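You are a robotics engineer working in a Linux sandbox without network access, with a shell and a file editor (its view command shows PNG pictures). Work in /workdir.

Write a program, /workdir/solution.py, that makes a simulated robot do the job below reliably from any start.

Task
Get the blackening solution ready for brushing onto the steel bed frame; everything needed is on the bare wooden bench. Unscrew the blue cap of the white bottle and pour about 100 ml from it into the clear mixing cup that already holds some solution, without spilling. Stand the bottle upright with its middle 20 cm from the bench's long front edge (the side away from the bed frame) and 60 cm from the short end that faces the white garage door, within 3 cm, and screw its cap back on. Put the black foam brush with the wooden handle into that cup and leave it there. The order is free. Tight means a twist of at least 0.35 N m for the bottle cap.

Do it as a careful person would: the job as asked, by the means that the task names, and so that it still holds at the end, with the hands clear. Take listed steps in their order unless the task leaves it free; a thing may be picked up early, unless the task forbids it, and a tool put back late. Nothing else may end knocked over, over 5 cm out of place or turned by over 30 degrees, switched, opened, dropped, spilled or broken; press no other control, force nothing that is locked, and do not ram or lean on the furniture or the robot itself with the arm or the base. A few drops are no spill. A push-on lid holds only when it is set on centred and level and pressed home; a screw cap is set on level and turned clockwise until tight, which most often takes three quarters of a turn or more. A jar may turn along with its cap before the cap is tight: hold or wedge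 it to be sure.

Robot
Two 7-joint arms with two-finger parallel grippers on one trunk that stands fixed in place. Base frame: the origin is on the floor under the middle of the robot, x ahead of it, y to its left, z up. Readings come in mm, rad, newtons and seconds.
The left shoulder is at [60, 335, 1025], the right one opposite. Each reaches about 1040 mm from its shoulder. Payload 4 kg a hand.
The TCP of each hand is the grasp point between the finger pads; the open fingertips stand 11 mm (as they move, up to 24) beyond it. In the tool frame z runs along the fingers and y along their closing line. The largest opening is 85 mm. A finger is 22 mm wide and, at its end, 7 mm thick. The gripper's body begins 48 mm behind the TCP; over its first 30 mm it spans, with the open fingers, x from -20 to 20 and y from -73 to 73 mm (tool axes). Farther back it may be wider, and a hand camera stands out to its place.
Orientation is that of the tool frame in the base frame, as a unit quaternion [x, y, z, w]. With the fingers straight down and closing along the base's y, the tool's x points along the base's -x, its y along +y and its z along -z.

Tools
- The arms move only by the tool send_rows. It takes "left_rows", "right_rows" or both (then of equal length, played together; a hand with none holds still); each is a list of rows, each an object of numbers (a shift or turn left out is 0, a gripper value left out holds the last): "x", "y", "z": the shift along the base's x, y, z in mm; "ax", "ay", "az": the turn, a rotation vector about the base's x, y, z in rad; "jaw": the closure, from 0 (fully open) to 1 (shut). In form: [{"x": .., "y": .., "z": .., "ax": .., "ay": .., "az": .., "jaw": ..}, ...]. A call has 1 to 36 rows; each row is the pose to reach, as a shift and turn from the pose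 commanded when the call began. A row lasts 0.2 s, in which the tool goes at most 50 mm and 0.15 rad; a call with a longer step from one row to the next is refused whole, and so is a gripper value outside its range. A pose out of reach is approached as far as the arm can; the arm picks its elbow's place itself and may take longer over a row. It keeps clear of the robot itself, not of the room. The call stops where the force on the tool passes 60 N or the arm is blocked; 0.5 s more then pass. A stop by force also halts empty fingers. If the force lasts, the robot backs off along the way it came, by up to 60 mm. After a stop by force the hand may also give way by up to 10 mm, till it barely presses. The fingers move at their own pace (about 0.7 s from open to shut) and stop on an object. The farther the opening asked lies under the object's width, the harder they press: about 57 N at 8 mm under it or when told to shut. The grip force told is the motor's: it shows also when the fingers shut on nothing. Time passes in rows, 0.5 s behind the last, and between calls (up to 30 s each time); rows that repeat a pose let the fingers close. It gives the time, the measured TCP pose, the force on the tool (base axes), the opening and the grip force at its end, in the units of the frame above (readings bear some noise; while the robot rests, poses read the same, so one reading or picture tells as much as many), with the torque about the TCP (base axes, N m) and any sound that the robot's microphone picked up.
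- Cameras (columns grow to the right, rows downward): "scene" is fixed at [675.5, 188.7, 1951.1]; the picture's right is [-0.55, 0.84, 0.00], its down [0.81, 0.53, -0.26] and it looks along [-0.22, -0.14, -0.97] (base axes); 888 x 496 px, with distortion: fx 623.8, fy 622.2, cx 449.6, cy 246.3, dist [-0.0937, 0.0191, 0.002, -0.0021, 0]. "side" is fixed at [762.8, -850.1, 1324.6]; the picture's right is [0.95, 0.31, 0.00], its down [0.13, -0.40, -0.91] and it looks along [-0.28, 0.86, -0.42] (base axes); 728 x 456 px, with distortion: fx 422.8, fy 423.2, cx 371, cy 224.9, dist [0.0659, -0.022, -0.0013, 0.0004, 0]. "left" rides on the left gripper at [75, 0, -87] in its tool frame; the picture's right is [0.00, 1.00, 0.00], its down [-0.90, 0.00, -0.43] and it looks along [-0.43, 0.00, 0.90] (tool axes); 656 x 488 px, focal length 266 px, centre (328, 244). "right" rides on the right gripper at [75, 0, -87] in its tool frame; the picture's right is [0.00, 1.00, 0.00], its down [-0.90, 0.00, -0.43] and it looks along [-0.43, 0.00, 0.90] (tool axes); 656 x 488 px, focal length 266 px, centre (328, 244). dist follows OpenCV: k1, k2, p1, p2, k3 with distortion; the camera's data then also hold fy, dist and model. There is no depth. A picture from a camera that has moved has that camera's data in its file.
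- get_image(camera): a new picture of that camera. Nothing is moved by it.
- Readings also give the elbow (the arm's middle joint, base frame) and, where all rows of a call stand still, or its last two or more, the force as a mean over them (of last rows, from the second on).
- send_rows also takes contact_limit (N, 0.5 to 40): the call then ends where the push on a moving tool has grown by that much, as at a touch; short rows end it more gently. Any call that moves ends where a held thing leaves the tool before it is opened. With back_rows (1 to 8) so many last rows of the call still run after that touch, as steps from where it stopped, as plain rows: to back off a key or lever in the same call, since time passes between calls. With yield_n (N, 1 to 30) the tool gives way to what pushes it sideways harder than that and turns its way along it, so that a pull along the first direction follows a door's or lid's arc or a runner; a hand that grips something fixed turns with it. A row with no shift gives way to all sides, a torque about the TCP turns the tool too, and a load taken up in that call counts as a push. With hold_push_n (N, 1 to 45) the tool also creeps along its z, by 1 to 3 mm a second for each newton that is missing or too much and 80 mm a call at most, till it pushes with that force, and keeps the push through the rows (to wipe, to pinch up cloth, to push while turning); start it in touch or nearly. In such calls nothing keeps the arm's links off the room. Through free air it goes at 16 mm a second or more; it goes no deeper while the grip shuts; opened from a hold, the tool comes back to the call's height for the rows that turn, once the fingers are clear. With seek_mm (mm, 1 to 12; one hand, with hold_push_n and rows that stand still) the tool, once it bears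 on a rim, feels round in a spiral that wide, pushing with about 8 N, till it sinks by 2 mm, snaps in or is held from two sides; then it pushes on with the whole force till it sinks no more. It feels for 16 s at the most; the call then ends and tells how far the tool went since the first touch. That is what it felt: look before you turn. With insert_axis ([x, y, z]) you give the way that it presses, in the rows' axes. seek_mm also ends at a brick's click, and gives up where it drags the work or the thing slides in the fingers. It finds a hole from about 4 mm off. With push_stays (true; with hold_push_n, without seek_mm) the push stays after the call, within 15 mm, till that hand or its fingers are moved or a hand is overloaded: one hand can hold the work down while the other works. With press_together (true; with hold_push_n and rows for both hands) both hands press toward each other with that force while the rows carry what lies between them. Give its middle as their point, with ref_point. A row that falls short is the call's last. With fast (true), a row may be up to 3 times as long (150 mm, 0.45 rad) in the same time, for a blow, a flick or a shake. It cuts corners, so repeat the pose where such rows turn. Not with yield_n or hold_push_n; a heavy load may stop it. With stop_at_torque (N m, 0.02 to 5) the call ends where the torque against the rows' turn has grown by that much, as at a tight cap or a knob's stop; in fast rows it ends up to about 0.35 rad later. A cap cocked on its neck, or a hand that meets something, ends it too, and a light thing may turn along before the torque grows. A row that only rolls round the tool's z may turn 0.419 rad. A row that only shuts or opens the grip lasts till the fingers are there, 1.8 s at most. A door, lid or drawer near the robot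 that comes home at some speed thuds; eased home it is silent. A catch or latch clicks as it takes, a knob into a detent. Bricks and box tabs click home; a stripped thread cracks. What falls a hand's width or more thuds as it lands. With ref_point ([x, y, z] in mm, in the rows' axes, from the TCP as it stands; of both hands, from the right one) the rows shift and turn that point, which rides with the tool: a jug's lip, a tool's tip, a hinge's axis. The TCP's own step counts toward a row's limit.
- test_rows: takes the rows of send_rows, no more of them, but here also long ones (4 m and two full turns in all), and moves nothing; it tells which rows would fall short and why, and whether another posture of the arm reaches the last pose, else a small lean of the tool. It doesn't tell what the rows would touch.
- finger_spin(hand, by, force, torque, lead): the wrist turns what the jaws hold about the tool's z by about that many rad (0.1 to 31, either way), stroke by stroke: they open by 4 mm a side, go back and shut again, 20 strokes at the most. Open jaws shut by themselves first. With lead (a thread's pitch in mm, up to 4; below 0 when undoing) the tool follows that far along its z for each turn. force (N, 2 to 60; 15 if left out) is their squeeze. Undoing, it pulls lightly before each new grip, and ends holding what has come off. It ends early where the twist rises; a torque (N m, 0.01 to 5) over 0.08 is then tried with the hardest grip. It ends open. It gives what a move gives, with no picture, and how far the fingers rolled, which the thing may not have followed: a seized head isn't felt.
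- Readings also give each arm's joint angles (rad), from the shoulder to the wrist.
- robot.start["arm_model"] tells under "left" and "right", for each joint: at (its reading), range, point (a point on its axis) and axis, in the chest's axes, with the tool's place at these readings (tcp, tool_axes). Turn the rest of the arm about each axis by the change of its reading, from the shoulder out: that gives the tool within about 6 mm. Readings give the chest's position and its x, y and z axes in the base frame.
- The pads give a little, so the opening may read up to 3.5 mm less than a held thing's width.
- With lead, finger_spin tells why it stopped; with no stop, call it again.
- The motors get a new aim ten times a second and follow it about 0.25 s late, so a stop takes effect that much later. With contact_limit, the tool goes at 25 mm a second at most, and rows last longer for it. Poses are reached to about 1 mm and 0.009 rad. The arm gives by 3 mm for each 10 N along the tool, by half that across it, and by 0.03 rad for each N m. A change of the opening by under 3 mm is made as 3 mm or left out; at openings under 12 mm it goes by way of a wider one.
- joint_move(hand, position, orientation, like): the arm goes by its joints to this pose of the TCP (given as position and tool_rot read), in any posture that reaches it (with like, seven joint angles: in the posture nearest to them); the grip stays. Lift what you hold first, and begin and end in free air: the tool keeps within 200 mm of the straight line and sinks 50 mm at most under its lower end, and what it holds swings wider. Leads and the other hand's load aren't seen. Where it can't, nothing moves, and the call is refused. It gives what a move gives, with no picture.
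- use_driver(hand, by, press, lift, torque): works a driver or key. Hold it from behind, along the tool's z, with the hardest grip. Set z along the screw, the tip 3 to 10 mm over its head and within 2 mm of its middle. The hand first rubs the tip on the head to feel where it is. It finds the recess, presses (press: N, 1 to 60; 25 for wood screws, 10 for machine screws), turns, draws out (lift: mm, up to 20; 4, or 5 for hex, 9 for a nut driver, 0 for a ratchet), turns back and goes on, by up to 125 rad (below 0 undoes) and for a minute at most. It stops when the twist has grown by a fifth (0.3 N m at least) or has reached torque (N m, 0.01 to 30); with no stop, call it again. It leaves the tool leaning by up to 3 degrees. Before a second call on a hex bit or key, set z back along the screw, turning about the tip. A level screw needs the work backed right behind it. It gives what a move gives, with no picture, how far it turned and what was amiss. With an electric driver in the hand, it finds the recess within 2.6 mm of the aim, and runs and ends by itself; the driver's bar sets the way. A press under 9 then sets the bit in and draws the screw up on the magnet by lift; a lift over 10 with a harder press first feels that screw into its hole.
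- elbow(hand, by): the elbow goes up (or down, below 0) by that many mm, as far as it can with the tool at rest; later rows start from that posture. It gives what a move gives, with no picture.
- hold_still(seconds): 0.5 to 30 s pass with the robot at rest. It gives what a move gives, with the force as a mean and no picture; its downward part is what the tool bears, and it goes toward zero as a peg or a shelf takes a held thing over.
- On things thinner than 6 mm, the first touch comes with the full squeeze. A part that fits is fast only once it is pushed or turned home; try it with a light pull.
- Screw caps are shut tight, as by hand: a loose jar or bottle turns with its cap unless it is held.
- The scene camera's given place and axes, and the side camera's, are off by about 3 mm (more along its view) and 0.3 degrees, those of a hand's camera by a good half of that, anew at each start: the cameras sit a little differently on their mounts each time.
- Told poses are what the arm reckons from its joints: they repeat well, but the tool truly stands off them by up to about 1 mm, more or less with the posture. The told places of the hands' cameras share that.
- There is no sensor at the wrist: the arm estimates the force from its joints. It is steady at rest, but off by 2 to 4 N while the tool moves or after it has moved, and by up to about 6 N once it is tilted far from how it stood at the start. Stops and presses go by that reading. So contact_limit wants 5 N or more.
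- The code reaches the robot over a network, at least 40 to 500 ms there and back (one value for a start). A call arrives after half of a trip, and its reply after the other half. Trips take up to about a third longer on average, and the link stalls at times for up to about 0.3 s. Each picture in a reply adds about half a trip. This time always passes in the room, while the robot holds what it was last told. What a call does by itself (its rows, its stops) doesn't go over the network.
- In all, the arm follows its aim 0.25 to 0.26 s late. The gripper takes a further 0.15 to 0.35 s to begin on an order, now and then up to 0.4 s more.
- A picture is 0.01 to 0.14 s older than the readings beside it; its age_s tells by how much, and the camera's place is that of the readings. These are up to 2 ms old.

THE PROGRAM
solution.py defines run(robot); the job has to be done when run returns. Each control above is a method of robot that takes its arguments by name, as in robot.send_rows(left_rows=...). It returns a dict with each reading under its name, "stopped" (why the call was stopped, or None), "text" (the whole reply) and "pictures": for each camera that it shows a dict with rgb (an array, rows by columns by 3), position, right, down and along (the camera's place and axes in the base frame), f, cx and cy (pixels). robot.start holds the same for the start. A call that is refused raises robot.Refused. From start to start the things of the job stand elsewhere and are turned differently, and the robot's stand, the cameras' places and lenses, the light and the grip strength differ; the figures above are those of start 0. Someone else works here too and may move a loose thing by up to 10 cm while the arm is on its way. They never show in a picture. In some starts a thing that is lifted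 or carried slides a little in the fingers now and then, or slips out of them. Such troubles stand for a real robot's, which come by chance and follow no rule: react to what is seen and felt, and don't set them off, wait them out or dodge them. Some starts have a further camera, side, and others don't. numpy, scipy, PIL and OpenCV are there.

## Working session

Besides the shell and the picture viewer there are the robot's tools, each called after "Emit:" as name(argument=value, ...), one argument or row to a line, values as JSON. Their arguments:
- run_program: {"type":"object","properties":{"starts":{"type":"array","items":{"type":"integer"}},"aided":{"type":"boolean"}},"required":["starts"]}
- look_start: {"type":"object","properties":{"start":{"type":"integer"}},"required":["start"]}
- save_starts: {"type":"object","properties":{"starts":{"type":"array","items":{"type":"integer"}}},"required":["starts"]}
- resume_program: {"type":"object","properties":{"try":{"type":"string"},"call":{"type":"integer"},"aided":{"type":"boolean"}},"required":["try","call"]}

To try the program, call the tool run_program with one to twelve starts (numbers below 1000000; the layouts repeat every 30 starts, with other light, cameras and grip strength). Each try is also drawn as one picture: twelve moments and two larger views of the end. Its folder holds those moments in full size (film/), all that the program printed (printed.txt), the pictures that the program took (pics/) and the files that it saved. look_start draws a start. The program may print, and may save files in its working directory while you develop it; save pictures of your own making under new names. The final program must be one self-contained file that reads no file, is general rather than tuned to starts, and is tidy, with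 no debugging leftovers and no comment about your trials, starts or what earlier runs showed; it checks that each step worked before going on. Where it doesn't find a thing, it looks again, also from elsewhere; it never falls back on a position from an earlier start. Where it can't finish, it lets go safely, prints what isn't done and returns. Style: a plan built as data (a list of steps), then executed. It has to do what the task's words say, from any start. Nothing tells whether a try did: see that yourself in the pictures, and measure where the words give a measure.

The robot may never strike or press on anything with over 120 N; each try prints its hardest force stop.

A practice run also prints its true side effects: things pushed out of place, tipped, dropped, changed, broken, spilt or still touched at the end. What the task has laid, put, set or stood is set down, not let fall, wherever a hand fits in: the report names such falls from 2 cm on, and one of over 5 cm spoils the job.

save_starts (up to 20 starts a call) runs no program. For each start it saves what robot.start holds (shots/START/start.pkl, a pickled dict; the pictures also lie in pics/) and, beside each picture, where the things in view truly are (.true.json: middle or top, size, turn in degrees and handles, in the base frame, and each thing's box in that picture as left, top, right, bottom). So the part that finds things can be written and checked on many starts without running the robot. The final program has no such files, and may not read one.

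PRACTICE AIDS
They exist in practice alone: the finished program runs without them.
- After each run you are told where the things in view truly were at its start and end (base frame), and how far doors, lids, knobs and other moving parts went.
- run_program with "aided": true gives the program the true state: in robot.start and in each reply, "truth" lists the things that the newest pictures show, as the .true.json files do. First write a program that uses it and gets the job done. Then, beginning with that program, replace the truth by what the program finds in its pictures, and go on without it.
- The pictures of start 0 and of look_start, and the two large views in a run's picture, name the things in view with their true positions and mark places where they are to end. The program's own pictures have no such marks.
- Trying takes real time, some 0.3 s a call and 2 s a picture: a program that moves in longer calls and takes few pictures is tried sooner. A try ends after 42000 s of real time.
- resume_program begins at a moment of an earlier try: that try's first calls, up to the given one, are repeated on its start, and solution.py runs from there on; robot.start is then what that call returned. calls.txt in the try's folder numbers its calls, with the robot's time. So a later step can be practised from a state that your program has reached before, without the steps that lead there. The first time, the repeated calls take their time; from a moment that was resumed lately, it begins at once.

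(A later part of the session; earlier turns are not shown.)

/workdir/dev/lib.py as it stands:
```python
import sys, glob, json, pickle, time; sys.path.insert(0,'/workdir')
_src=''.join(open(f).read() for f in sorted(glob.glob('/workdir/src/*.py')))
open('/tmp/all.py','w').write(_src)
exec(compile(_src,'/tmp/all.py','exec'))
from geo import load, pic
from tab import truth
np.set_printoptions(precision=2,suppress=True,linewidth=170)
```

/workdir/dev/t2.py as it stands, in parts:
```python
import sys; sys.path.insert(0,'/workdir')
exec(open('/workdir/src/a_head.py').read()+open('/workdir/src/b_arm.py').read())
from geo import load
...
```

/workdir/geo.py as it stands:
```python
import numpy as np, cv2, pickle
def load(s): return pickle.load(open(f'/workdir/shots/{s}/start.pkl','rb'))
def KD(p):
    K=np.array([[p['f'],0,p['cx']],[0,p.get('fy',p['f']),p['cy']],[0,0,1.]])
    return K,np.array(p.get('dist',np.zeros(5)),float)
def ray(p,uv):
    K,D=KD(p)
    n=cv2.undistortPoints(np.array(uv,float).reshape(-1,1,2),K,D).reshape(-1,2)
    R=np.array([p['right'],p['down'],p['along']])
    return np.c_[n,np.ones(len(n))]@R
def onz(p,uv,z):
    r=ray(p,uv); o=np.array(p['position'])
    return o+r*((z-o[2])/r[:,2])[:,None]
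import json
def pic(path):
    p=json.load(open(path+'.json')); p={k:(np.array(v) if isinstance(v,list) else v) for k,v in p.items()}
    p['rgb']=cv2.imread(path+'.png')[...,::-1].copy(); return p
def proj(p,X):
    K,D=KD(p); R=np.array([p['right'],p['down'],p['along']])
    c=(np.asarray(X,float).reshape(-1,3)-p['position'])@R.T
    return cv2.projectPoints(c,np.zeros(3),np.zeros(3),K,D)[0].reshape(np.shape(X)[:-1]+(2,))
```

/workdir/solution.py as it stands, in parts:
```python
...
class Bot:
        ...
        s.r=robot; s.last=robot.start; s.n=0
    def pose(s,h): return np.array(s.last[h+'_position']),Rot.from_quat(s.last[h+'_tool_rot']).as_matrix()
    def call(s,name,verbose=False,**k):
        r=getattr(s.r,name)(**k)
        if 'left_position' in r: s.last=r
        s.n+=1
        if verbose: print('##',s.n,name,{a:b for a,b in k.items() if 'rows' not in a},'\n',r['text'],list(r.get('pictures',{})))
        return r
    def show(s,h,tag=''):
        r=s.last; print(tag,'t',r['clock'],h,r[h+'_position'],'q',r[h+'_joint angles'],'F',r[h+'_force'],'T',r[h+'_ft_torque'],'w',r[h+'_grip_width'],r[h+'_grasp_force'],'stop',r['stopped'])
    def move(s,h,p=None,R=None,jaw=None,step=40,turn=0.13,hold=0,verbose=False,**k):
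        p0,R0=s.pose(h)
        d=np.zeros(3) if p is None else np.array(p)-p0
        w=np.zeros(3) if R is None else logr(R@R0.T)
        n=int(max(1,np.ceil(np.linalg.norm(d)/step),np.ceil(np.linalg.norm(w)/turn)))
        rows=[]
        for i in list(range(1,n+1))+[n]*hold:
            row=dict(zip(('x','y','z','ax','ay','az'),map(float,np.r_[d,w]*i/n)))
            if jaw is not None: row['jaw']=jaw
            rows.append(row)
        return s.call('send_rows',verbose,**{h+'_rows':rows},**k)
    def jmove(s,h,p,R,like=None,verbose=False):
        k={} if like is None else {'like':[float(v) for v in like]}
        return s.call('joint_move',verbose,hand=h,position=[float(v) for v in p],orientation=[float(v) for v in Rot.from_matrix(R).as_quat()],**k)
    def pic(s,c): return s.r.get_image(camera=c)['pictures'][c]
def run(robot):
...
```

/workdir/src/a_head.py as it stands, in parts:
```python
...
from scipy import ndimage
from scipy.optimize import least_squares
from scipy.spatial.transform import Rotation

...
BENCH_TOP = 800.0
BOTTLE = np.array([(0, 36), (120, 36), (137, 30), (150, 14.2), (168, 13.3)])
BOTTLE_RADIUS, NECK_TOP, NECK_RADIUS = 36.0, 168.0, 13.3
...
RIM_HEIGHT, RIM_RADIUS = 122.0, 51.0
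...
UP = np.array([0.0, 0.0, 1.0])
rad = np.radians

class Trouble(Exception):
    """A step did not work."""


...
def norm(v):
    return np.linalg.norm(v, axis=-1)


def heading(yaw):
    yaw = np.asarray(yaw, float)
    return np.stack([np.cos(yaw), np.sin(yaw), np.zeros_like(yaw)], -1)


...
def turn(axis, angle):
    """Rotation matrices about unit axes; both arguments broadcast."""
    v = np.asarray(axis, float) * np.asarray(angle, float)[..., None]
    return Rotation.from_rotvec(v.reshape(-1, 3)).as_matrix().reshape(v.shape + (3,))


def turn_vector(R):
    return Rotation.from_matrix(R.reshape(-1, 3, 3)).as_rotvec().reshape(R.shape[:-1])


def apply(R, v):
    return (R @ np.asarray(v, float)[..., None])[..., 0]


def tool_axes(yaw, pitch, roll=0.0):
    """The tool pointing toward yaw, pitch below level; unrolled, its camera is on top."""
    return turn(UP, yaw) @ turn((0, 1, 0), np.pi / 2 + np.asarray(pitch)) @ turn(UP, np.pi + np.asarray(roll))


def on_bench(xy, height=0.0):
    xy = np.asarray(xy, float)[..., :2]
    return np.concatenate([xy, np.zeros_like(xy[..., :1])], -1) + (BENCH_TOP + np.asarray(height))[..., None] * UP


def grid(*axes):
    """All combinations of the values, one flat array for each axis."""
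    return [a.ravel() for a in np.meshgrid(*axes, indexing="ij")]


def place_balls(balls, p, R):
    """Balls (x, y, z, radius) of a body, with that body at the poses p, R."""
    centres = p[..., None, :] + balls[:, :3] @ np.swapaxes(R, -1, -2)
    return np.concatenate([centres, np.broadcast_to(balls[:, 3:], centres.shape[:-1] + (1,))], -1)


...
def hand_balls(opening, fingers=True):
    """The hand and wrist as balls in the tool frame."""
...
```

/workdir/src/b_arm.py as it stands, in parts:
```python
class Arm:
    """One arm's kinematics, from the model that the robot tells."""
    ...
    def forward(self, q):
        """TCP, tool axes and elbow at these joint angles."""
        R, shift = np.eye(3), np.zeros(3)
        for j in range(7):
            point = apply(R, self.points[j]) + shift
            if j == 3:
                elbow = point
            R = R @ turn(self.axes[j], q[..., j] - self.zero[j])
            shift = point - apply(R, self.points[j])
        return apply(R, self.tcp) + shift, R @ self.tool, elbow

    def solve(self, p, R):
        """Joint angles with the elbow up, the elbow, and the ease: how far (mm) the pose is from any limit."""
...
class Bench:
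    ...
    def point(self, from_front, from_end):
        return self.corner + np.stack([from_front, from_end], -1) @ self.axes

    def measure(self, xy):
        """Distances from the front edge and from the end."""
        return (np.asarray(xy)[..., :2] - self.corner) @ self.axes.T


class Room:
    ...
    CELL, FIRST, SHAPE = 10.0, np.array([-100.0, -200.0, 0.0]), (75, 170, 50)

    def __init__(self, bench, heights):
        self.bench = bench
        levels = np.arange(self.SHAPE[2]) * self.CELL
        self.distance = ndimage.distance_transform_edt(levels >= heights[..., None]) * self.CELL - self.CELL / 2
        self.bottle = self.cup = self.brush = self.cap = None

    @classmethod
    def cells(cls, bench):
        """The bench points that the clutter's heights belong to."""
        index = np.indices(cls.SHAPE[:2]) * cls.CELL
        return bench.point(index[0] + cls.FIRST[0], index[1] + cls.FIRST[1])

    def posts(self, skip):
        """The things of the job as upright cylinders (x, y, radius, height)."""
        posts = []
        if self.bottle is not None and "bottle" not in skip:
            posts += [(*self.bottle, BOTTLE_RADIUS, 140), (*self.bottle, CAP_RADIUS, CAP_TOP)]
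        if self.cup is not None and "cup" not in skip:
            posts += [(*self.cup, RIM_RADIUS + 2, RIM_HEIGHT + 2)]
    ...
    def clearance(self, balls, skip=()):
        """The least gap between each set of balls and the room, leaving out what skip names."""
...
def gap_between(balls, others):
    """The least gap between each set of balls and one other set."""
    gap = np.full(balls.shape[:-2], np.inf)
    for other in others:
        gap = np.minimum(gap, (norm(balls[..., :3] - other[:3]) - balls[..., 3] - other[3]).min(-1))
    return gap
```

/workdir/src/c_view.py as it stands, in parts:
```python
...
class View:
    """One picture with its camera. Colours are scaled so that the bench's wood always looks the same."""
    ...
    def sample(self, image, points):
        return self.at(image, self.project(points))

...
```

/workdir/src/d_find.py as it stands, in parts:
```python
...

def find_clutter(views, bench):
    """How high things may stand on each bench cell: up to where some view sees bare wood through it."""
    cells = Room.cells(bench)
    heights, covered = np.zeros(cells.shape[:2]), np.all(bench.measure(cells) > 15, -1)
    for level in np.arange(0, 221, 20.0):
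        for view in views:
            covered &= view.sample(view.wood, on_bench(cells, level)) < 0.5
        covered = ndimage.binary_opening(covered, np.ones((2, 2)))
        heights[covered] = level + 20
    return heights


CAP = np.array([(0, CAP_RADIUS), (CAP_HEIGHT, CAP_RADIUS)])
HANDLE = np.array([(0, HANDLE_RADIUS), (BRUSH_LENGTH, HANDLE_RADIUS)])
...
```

View /workdir/pics/z.png

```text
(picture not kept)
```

```bash
cd /workdir; python3 - <<'E'
import cv2,numpy as np
a=cv2.imread('runs/005_start0/pics/045_right.png'); b=cv2.imread('runs/005_start0/pics/047_right.png')
top=np.hstack([a,b])
def crop(im,x,y,w=164,h=122): return cv2.resize(im[y:y+h,x:x+w],(656,488),interpolation=cv2.INTER_CUBIC)
import sys; sys.path.insert(0,'.')
from geo import pic,proj
out=[]
for n,im in (('045',a),('047',b)):
    p=pic(f'runs/005_start0/pics/{n}_right'); u=proj(p,np.array([563,337,835.])); print(p['position'],u)
    out.append(crop(im,int(u[0])-82,max(0,int(u[1])-61)))
cv2.imwrite('pics/z.png',np.vstack([top,np.hstack(out)]))
E
```

```text
[471.   86.  993.8] [327.06331702 140.79675526]
[472.   88.  893.1] [328.09059973 230.39676723]
```

View /workdir/pics/z.png

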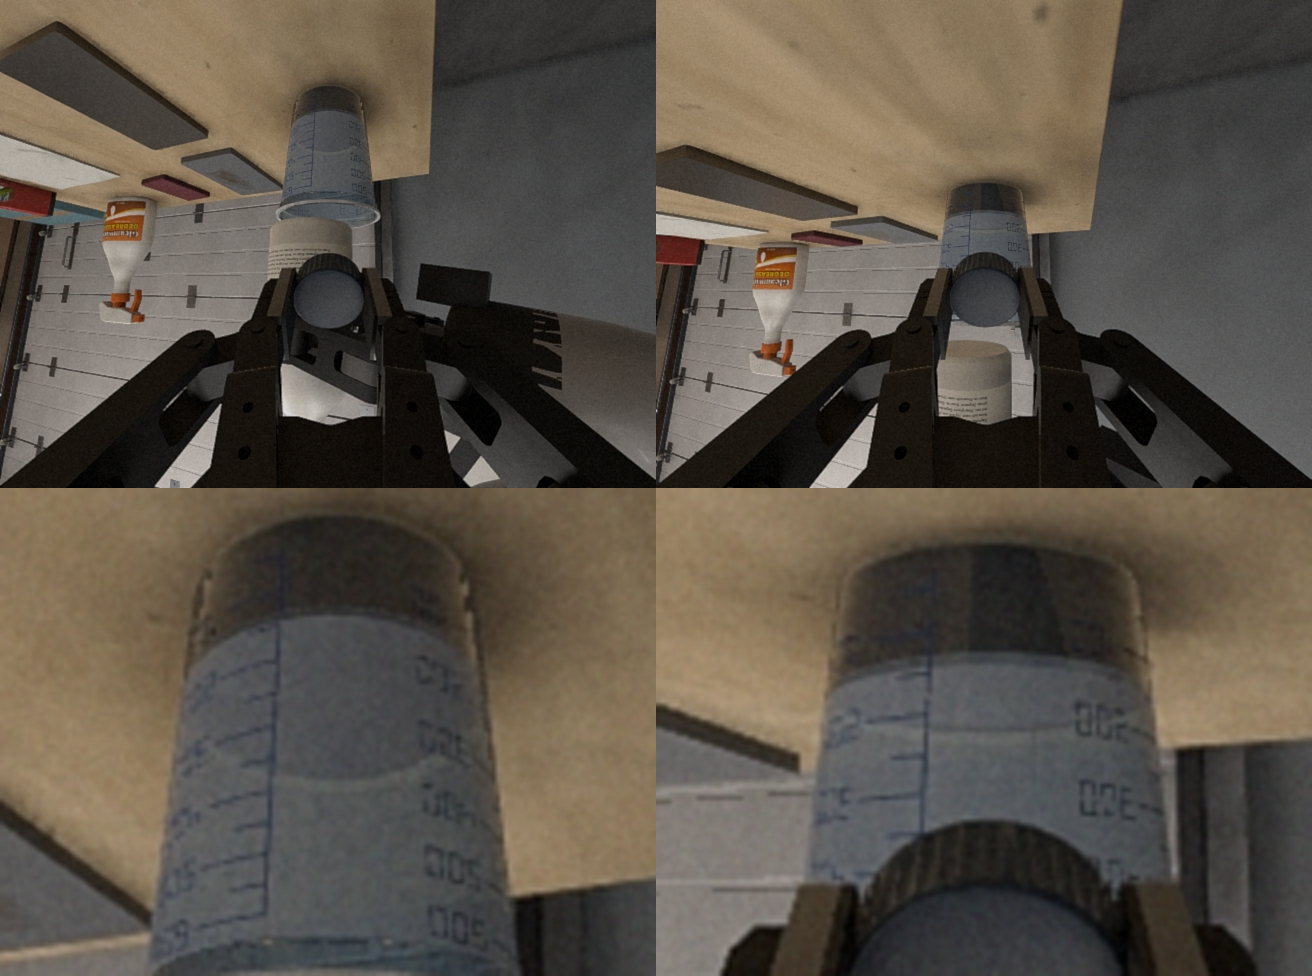

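```bash
cd /workdir
cat > src/build.sh <<'E'
#!/bin/bash
# build.sh [final] [extra files] -> solution.py
cd /workdir
if [ "$1" = final ]; then cat src/*.py | grep -v '#dbg' > solution.py
else cat src/*.py "$@" > solution.py; fi
python3 -m py_compile solution.py && wc -l solution.py
E
chmod +x src/build.sh
cat > src/e_hand.py <<'E'


# ---------------------------------------------------------------- moving

FULL_OPENING = 85.0
NO_BALLS = np.zeros((0, 4))


def strain(margin, least, ample):
    """The cost of a margin: 0 where it is ample, 1 at the least that will do, endless below that."""
    return np.where(margin < least, np.inf, (np.maximum(ample - margin, 0) / (ample - least)) ** 2)


def listed(values):
    return [float(v) for v in values]


class Link:
    """The robot with its newest readings."""

    def __init__(self, robot):
        self.robot, self.readings = robot, robot.start

    def call(self, control, **arguments):
        try:
            reply = getattr(self.robot, control)(**arguments)
        except self.robot.Refused as refusal:
            raise Trouble(f"{control} was refused: {refusal}")
        if "left_position" in reply:
            self.readings = reply
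        return reply

    def view(self, camera):
        return View(self.call("get_image", camera=camera)["pictures"][camera])


class Hand:
    """One hand with its arm. Its load is what it holds, as balls in the tool frame."""

    def __init__(self, link, name):
        self.link, self.name, self.arm = link, name, Arm(link.robot.start, name)
        self.room, self.other, self.load = None, None, NO_BALLS

    def read(self, key):
        return np.array(self.link.readings[f"{self.name}_{key}"], float)

    @property
    def p(self):
        return self.read("position")

    @property
    def R(self):
        return Rotation.from_quat(self.read("tool_rot")).as_matrix()

    @property
    def width(self):
        return float(self.read("grip_width"))

    @property
    def body(self):
        return np.vstack([hand_balls(self.width), self.load])

    @property
    def balls(self):
        return self.arm.balls(self.p, self.R, self.read("elbow"), self.body)

    def view(self):
        return self.link.view(self.name)

    def gap(self, p, R, elbow, body, skip, others):
        balls = self.arm.balls(p, R, elbow, body)
        return np.minimum(self.room.clearance(balls, skip), gap_between(balls, others))

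    def cost(self, p, R, body, skip=(), others=NO_BALLS, least=6.0, ample=45.0):
        """The cost of each path, a row of poses: how near it comes to the arm's limits and to what is in the way."""
        R = np.broadcast_to(R, p.shape + (3,))
        q, elbow, ease = self.arm.solve(p, R)
        cost = strain(ease.min(-1), 8, 60)
        cost[np.abs(np.diff(q, axis=-2)).max((-1, -2), initial=0) > 1.3] = np.inf
        for batch in np.array_split(np.flatnonzero(np.isfinite(cost)), 1 + ease.size // 5000):
            cost[batch] += strain(self.gap(p[batch], R[batch], elbow[batch], body, skip, others).min(-1), least, ample)
        return cost

    def send(self, rows, **options):
        return self.link.call("send_rows", **{f"{self.name}_rows": rows}, **options)

    def rows(self, p, R):
        moves = np.c_[p - self.p, turn_vector(R @ self.R.T)]
        return [dict(zip(("x", "y", "z", "ax", "ay", "az"), listed(move))) for move in moves]

    def follow(self, p, R, step=35.0, swing=0.12, **options):
        """Goes through the poses, at most step and swing a row. Tells whether it was stopped on the way."""
        p = np.vstack([self.p, p])
        R = np.concatenate([[self.R], np.broadcast_to(R, (len(p) - 1, 3, 3))])
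        shifts, turns = np.diff(p, axis=0), turn_vector(R[1:] @ np.swapaxes(R[:-1], 1, 2))
        marks = np.append(0, np.cumsum(np.maximum(norm(shifts) / step, norm(turns) / swing) + 1e-6))
        count = int(np.ceil(marks[-1]))
        index = np.interp(np.append(np.arange(count) + 0.5, count) / count * marks[-1], marks, np.arange(len(p)))
        k = np.minimum(index.astype(int), len(shifts) - 1)
        p, R = p[k] + (index - k)[:, None] * shifts[k], turn(turns[k], index - k) @ R[k]
        for part in np.array_split(np.arange(len(p)), 1 + len(p) // 22):
            stopped = self.send(self.rows(p[part], R[part]), **options)["stopped"]
            if stopped:
                note(self.name, "stopped:", stopped, self.p, self.read("force"))  #dbg
                return stopped
        return None

    def go(self, p, R=None, **pace):
        """Goes through the poses and makes sure that it has arrived."""
        p = np.reshape(p, (-1, 3))
        R = np.broadcast_to(self.R if R is None else R, p.shape + (3,))
        stopped = self.follow(p, R, **pace)
        if stopped or norm(self.p - p[-1]) > 8 or norm(turn_vector(R[-1] @ self.R.T)) > 0.06:
            note(self.name, "short", self.p, p[-1], self.read("joint angles"), self.link.readings["text"][-300:])  #dbg
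            raise Trouble(f"the {self.name} hand did not get there ({stopped or 'out of reach'})")

    def touch(self, p, force=7.0, step=2.0):
        """Creeps straight toward p. Tells whether it has met something."""
        return bool(self.follow([p], self.R, step=step, contact_limit=force))

    def grip(self, opening):
        """Asks for that opening and waits for the fingers."""
        self.send([{"jaw": float(np.clip(1 - opening / FULL_OPENING, 0, 1))}] * 3)

    def roll(self, angle):
        """Turns about the tool's z."""
        count = int(np.ceil(abs(angle) / 0.35))
        turns = np.outer(np.arange(1, count + 1) / count * angle, self.R[:, 2])
        if self.send([dict(zip(("ax", "ay", "az"), listed(v))) for v in turns])["stopped"]:
            raise Trouble(f"the {self.name} hand could not roll")

    def plan_travel(self, p, R):
        """The cheapest way to the pose: straight up, over by the joints, straight down."""
        q, body, others = self.read("joint angles"), self.body, self.other.balls
        heights = np.array([0.0, 50, 110, 180, 260])
        shares = np.linspace(0, 1, 5)[:, None] * UP

        def column(p, R):
            path = p + heights[:, None, None] * shares
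            R = np.broadcast_to(R, path.shape + (3,))
            angles, elbow, ease = self.arm.solve(path, R)
            gap = self.gap(path, R, elbow, body, (), others)
            fine = (ease.min(1) >= min(ease[0, 0], 8) - 1) & (gap.min(1) >= min(gap[0, 0], 15) - 4)
            fine &= np.abs(np.diff(angles, axis=1)).max((1, 2)) < 0.7
            return angles[:, -1], np.where(fine, heights / 700, np.inf)

        tops, rise_cost = column(self.p, self.R)
        overs, lift_cost = column(p, R)
        i, j = grid(range(len(heights)), range(len(heights)))
        first = q + tops[i] - tops[0]
        paths = first[:, None] + np.linspace(0, 1, 25)[:, None] * (overs[j] - first)[:, None]
        gap = self.gap(*self.arm.forward(paths), body, (), others).min(1)
        cost = rise_cost[i] + lift_cost[j] + 2 * strain(gap, 15, 70)
        best = np.argmin(cost)
        return cost[best], heights[i[best]], heights[j[best]], overs[j[best]]

    def travel(self, p, R, detour=True):
        """Goes to the pose through free air, into the posture with the elbow up."""
        cost, rise, lift, goal = self.plan_travel(p, R)
        note(self.name, "travel", p, "cost %.2f" % cost, rise, lift, goal)  #dbg
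        if not np.isfinite(cost):
            if not detour:
                raise Trouble(f"there is no free way for the {self.name} hand")
            self.park()
            return self.travel(p, R, detour=False)
        if rise:
            self.go(self.p + rise * UP)
        q = self.read("joint angles")
        legs = int(np.ceil(np.abs(goal - q).max() / 1.6 + 1e-6))
        for leg in range(1, legs + 1):
            like = q + (goal - q) * leg / legs
            to_p, to_R = (p + lift * UP, R) if leg == legs else self.arm.forward(like)[:2]
            stopped = self.link.call("joint_move", hand=self.name, position=listed(to_p), like=listed(like),
                                     orientation=listed(Rotation.from_matrix(to_R).as_quat()))["stopped"]
            if stopped:
                raise Trouble(f"the {self.name} arm was stopped on its way ({stopped})")
        if lift or norm(self.p - p) > 3:
            self.go(p, R)

    def upright(self, p, wrist=0.0):
        """The tool's axes for pointing straight down at p, with the last joint at that angle."""
        R = tool_axes(rad(np.arange(0, 360, 2.0)), np.pi / 2)
        return R[np.argmin(np.abs(self.arm.solve(np.tile(p, (len(R), 1)), R)[0][:, 6] - wrist))]

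    @property
    def rest(self):
        """A place in front of the shoulder, out of the other arm's and the scene camera's way."""
        return self.arm.shoulder + (300, np.sign(self.arm.shoulder[1]) * 130, 130)

    def park(self):
        if norm(self.p - self.rest) > 20:
            wrist = np.clip(self.read("joint angles")[6], -2.4, 2.4)
            self.travel(self.rest, self.upright(self.rest, wrist), detour=False)
E
cat > src/f_plan.py <<'E'


# ---------------------------------------------------------------- planning

GRIP_PITCH, GRIP_HEIGHT, GRIP_SHORT, STAND_OFF = rad(13), 83.0, 5.0, 115.0
CAP_GRIP, CAP_LOOK, CAP_OPENING = 178.0, 262.0, 52.0
LOW_CARRY, HIGH_CARRY = 18.0, RIM_HEIGHT + 26
LIP_INSET, LIP_CLEARANCE, MOST_TILT = 18.0, 14.0, rad(118)
BRUSH_OPENING = 36.0

BOTTLE_BALLS = np.vstack([np.c_[26 * heading(rad(np.arange(0, 360, 45.0))) + 11 * UP, np.full(8, 12.0)],
                          [(0, 0, 38, 38), (0, 0, 76, 38), (0, 0, 112, 38), (0, 0, 145, 22), (0, 0, 160, 19)]])
CAP_BALLS = np.array([(0.0, 0.0, 14.0, 20.0)])
BRUSH_BALLS = np.array([(x, 0, 0, 8) for x in (-80, -60, -40, -20, 0, 20)]
                       + [(x, y, 0, 10) for x in (31, 47, 63, 79) for y in (-17, 0, 17)], float)


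class Grip:
    """Where a held thing's frame lies in the tool frame. Several grips may be stacked."""

    def __init__(self, tool_p, tool_R):
        """From the tool's pose in the thing's frame."""
        self.tool_p, self.tool_R = tool_p, tool_R

    def __getitem__(self, index):
        return Grip(self.tool_p[index], self.tool_R[index])

    def tool(self, p, R):
        """The tool's pose with the thing at p, R."""
        return p + apply(R, self.tool_p), R @ self.tool_R

    def thing(self, p, R):
        """The thing's pose with the tool at p, R."""
        R = R @ np.swapaxes(self.tool_R, -1, -2)
        return p - apply(R, self.tool_p), R

    def load(self, balls):
        return place_balls(balls, *self.thing(np.zeros(3), np.eye(3)))


SIDE_GRIP = Grip(np.array([-GRIP_SHORT, 0, GRIP_HEIGHT]), tool_axes(0.0, GRIP_PITCH))


def cheapest(cost, what):
    best = np.argmin(cost)
    if not np.isfinite(cost[best]):
        raise Trouble(f"there is no way to {what}")
    return best


def side_approach(xy, yaw, back):
    """The tool's pose that far back from holding the standing bottle."""
    return SIDE_GRIP.tool(on_bench(xy) - np.asarray(back)[..., None] * heading(yaw), turn(UP, yaw))


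def side_costs(hand, xy):
    """Directions from which to take or leave the bottle standing at xy, and their costs."""
    yaws = rad(np.arange(-120, 121, 5.0))
    p, R = side_approach(xy, yaws[:, None], np.linspace(0, STAND_OFF, 4))
    p = np.concatenate([p, p[:, -1:] + 60 * UP], 1)
    return yaws, hand.cost(p, R, hand_balls(FULL_OPENING), ("bottle", "bench", "brush"))


def plan_carry(hand, grip, balls, start, end, lifts, skip, others):
    """A level way for a held thing between two places (x, y, height, yaw): its cost and the tool's poses."""
    start, end = np.asarray(start, float), np.asarray(end, float)
    t = np.linspace(0, 1, 13)[:, None]
    bends = np.arange(-140, 141, 70.0)
    dx, dy, lift, dyaw = grid(bends, bends, lifts, rad([-35, 0, 35]))
    way = start + t * (end - start) + 4 * t * (1 - t) * np.c_[dx, dy, 0 * dx, dyaw][:, None]
    way[..., 2] = lift[:, None]
    way = np.concatenate([np.tile(start, (len(way), 1, 1)), way, np.tile(end, (len(way), 1, 1))], 1)
    at, axes = on_bench(way, way[..., 2]), turn(UP, way[..., 3])
    p, R = grip.tool(at, axes)
    load = place_balls(balls, at, axes)
    load_gap = np.minimum(hand.room.clearance(load, skip), gap_between(load, others))[:, 1:-1].min(1)
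    cost = (hand.cost(p, R, hand_balls(hand.width), skip, others) + strain(load_gap, 6, 22)
            + np.hypot(dx, dy) / 400 + np.abs(dyaw) / 4 + (lift - min(lifts)) / 250)
    best = np.argmin(cost)
    return cost[best], p[best, 1:], R[best, 1:]


def carry_bottle(hand, grip, start, end, others):
    lifts = [lift for lift in (LOW_CARRY, 45.0, HIGH_CARRY, HIGH_CARRY + 60) if lift >= max(start[2], end[2]) - 5]
    return plan_carry(hand, grip, BOTTLE_BALLS, start, end, lifts or [start[2]], ("bottle", "bench"), others)


def first_carry(hand, grip, start, ends, costs, others, what):
    """Among the cheapest ends, the best one together with the way there."""
    order = [k for k in np.argsort(costs)[:10] if np.isfinite(costs[k])]
    best = (np.inf,)
    for k in order:
        if costs[k] < best[0]:
            cost, p, R = carry_bottle(hand, grip, start, ends[k], others)
            best = min(best, (costs[k] + 0.5 * cost, ends[k], p, R), key=lambda choice: choice[0])
    if not np.isfinite(best[0]):
        raise Trouble(f"there is no way to {what}")
    return best[1:]


def standing_gap(room, xy):
    """How far the bottle would stand from other things at each place."""
    return room.clearance(place_balls(BOTTLE_BALLS, on_bench(xy), np.eye(3)), ("bottle", "bench"))


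def work_costs(left, right, places):
    """The cost of working the cap with the bottle at each place (x, y, height, yaw)."""
    over = on_bench(places[:, None], np.array([CAP_GRIP, CAP_LOOK + 20]))
    toward = over[:, :1] - right.arm.shoulder
    spun = np.array([(0, 0, 10, 35), (0, 0, -50, 70), (0, 0, -125, 110), (0, 0, -240, 55)], float)
    p, R = side_approach(places[:, None], places[:, None, 3], np.array([0, 40.0]))
    return (right.cost(over, tool_axes(np.arctan2(toward[..., 1], toward[..., 0]), np.pi / 2), spun, ("bottle",))
            + left.cost(p, R, hand_balls(FULL_OPENING), ("bottle", "bench", "brush"))
            + strain(standing_gap(left.room, places), 10, 45)
            + strain(left.room.bench.measure(places)[:, 0], BOTTLE_RADIUS + 12, BOTTLE_RADIUS + 45)
            + strain(left.room.bench.measure(p[:, 0] - 310 * R[:, 0, :, 2])[:, 1] * -1
                     + left.room.bench.measure(places)[:, 1], -90, 20))


def plan_work_spot(left, right, grip, start):
    """Where to stand the bottle so that both hands can work on it, and the way there."""
    from_front, from_end, yaw = grid(np.arange(55, 230, 20.0), np.arange(350, 950, 30.0), rad(np.arange(-80, 41, 15.0)))
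    places = np.c_[left.room.bench.point(from_front, from_end), 0 * yaw, yaw]
    costs = work_costs(left, right, places) + norm(places[:, :2] - start[:2]) / 1200 + np.abs(yaw - start[3]) / 10
    return first_carry(left, grip, start, places, costs, right.balls, "stand the bottle within reach of both hands")


def pour_poses(grip, cup, yaw, side, tilt):
    """The tool's pose with the bottle tilted to one side of its heading, the lip over the cup and clear of the rim."""
    tilt = np.asarray(tilt, float)
    back = NECK_TOP - np.linspace(0, NECK_TOP, 85)
    bulge = np.interp(NECK_TOP - back, *BOTTLE.T) - NECK_RADIUS
    sine, cosine = np.sin(tilt)[..., None], np.cos(tilt)[..., None]
    over_cup = bulge * cosine - back * sine > LIP_INSET - RIM_RADIUS - LIP_CLEARANCE
    height = RIM_HEIGHT + LIP_CLEARANCE + np.max((back * cosine + bulge * sine) * over_cup, -1)
    side = np.asarray(side, float)[..., None]
    R = turn(side * heading(yaw), tilt) @ turn(UP, yaw)
    lip = on_bench(cup, height) - LIP_INSET * side * heading(yaw - np.pi / 2)
    return grip.tool(lip - apply(R, NECK_TOP * UP - side * (0, NECK_RADIUS, 0)), R)


CAMERA_AT = np.array([75.0, 0.0, -87.0])
CAMERA_AXES = np.array([[0, 1, 0], [-0.903, 0, -0.429], [-0.429, 0, 0.903]])


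def watch_costs(hand, cup):
    """Poses from which the hand's camera sees the whole cup from the side, above its own fingers, and their costs."""
    toward = cup - hand.arm.shoulder[:2]
    look, distance, height, aside, pitch, roll = grid(
        np.arctan2(toward[1], toward[0]) + rad(np.arange(-90, 91, 15.0)), (210, 260, 320, 390), (95, 130, 165, 200),
        rad([-30, 0, 30]), rad([10, 22, 35, 50]), rad(np.arange(-135, 181, 45.0)))
    eye = on_bench(cup, height) - distance[:, None] * heading(look)
    R = tool_axes(look + aside, pitch, roll)
    outline = np.vstack([on_bench(cup, h) + r * heading(rad(np.arange(0, 360, 45.0))) for h, r in ((0, 55), (125, 62))])
    seen = (outline - eye[:, None]) @ R @ CAMERA_AXES.T
    u, v = np.moveaxis(seen[..., :2] / np.maximum(seen[..., 2:], 1e-3), -1, 0)
    slope = (height - 35) / distance
    fine = (np.abs(u).max(1) < 0.95) & (v.min(1) > -0.87) & ((v - 0.3 * np.abs(u)).max(1) < 0.03) & (slope < 0.62)
    eye, R = eye[fine], R[fine]
    p = eye - apply(R, CAMERA_AT)
    cost = hand.cost(p[:, None] + np.array([0, 60.0])[:, None] * UP, R[:, None], hand.body, ("bottle",), least=12)
    cost += (np.abs(distance - 260) / 300 + np.maximum(slope - 0.35, 0) + np.abs(aside) / 4 + np.abs(roll) / 15)[fine]
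    order = np.argsort(cost)[:min(400, np.isfinite(cost).sum())]
    return p[order], R[order], eye[order], cost[order]


def plan_pour(left, right, grip, start):
    """The heading and side for pouring, the way there, and the pose from which the right hand watches."""
    room, cup = left.room, left.room.cup
    yaws, sides = grid(rad(np.arange(-100, 101, 10.0)), (-1, 1))
    tilts = np.linspace(0, MOST_TILT, 7)
    p, R = pour_poses(grip, cup, yaws[:, None], sides[:, None], tilts)
    loads = place_balls(grip.load(BOTTLE_BALLS), p, R)
    costs = (left.cost(p, R, hand_balls(left.width), ("bottle",), ample=25)
             + strain(room.clearance(loads, ("bottle", "cup")).min(1), 12, 40))
    watch_p, watch_R, eye, watch_cost = watch_costs(right, cup)
    watcher = right.arm.balls(watch_p, watch_R, right.arm.solve(watch_p, watch_R)[1], right.body)
    sight = eye[:, None] + np.linspace(0.05, 0.85, 12)[:, None] * (on_bench(cup, 45) - eye)[:, None]
    sight = np.concatenate([sight, np.broadcast_to(np.linspace(3, 30, 12)[:, None], sight.shape[:2] + (1,))], -1)
    watch_cost += strain(room.clearance(sight, ("bottle", "cup", "bench")), 0, 15)
    best = (np.inf,)
    for k in np.argsort(costs)[:16]:
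        if costs[k] >= best[0] or not len(watch_cost):
            break
        pourer = left.arm.balls(p[k], R[k], left.arm.solve(p[k], R[k])[1], left.body).reshape(-1, 4)
        watching = watch_cost + strain(gap_between(watcher, pourer), 25, 80) + strain(gap_between(sight, pourer), 0, 20)
        w = np.argmin(watching)
        if costs[k] + watching[w] < best[0]:
            end = np.r_[grip.thing(p[k, 0], R[k, 0])[0][:2], HIGH_CARRY, yaws[k]]
            cost, way_p, way_R = carry_bottle(left, grip, start, end, right.balls)
            choice = (costs[k] + watching[w] + 0.5 * cost, yaws[k], sides[k], (way_p, way_R), (watch_p[w], watch_R[w]))
            best = min(best, choice, key=lambda c: c[0])
    if not np.isfinite(best[0]):
        raise Trouble("there is no way to pour into the cup and watch it")
    note("pour plan cost %.2f yaw %d side %d" % (best[0], np.degrees(best[1]), best[2]))  #dbg
    return best[1:]
E
python3 - <<'E'
import re
s=open('/workdir/src/a_head.py').read()
s=s.replace("from scipy.optimize import least_squares\n","")
s=s.replace('''class Trouble(Exception):''','''np.set_printoptions(precision=2, suppress=True, linewidth=170)  #dbg
def note(*a): print("   ", *a)  #dbg
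class Trouble(Exception):''')
open('/workdir/src/a_head.py','w').write(s)
s=open('/workdir/src/b_arm.py').read()
s=s.replace("def __init__(self, bench, heights):\n        self.bench = bench\n        levels = np.arange(self.SHAPE[2]) * self.CELL\n        self.distance = ndimage.distance_transform_edt(levels >= heights[..., None]) * self.CELL - self.CELL / 2\n        self.bottle = self.cup = self.brush = self.cap = None\n",
'''def __init__(self, bench):
        self.bench = bench
        self.distance = np.full(self.SHAPE, 1000.0)
        self.bottle = self.cup = self.brush = self.cap = None

    def set_clutter(self, heights):
        free = np.arange(self.SHAPE[2]) * self.CELL >= heights[..., None]
        if not free.all():
            self.distance = ndimage.distance_transform_edt(free) * self.CELL - self.CELL / 2
''')
s=s.replace('''    @classmethod
    def cells(cls, bench):
        """The bench points that the clutter's heights belong to."""
        index = np.indices(cls.SHAPE[:2]) * cls.CELL
        return bench.point(index[0] + cls.FIRST[0], index[1] + cls.FIRST[1])''','''    def cells(self):
        """The bench points that the clutter's heights belong to."""
        index = np.indices(self.SHAPE[:2]) * self.CELL
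        return self.bench.point(index[0] + self.FIRST[0], index[1] + self.FIRST[1])''')
open('/workdir/src/b_arm.py','w').write(s)
s=open('/workdir/src/d_find.py').read()
a=s.index('def find_clutter'); b=s.index('CAP = np.array')
s=s[:a]+'''def find_clutter(views, room):
    """How high other things may stand on each bench cell: up to where some view sees bare wood through it."""
    cells = room.cells()
    bare = np.any([view.sample(view.wood, on_bench(cells)) >= 0.5 for view in views], 0)
    hull = cv2.convexHull(np.argwhere(ndimage.binary_opening(bare, iterations=2))[:, ::-1].astype(np.int32))
    covered = ndimage.binary_erosion(cv2.fillConvexPoly(np.zeros(bare.shape, np.uint8), hull, 1))
    covered &= np.all(room.bench.measure(cells) > 15, -1)
    eye = views[0].origin
    for x, y, radius, top in room.posts(()):
        for height in np.linspace(0, top, 6):
            behind = eye[:2] + ((x, y) - eye[:2]) * (eye[2] - BENCH_TOP) / (eye[2] - BENCH_TOP - height)
            covered &= norm(cells - behind) > 1.15 * radius + 12
    heights = np.zeros(bare.shape)
    for level in np.arange(0, 221, 20.0):
        for view in views:
            covered &= view.sample(view.wood, on_bench(cells, level)) < 0.5
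        covered = ndimage.binary_opening(covered, np.ones((2, 2)))
        heights[covered] = level + 20
    return heights


'''+s[b:]
open('/workdir/src/d_find.py','w').write(s)
E
cat dev/t6.py
```

```text
from lib import *
cams=sys.argv[1].split(',')
for s in range(int(sys.argv[2]),int(sys.argv[3])):
    d=load(s); T=truth(s); V={c:View(p) for c,p in d['pictures'].items()}
    b=find_bench([V[c] for c in ('scene','left','right')]); room=Room(b,find_clutter([V[c] for c in ('scene','left','right')],b))
    for c in cams:
        t=time.time(); v=V[c]
        x,sx=find_round(bottle_score,v,room); u,su=find_round(cup_score,v,room); r,sr=find_brush(v,room)
        f=lambda e:'%5.0f %5.0f'%tuple(e)
        # best false score
        P=places(room,None,0,4.); fb=best_of(lambda p:bottle_score(v,p),P[norm(P-T['blackener bottle']['centre'][:2])>40])[1]; fc=best_of(lambda p:cup_score(v,p),P[norm(P-T['mixing cup']['centre'][:2])>30])[1]
        print('%2d %5s'%(s,c),'bottle',f(x-T['blackener bottle']['centre'][:2]),'%.2f (%.2f)'%(sx,fb),'| cup',f(u-T['mixing cup']['centre'][:2]),'%.2f (%.2f)'%(su,fc),'| brush',f(r[:2]-T['foam brush']['centre'][:2]),'%4.0f'%np.degrees(wrap(r[2]-rad(T['foam brush']['yaw']))),'%.2f'%sr,'t%.1f'%(time.time()-t))
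```

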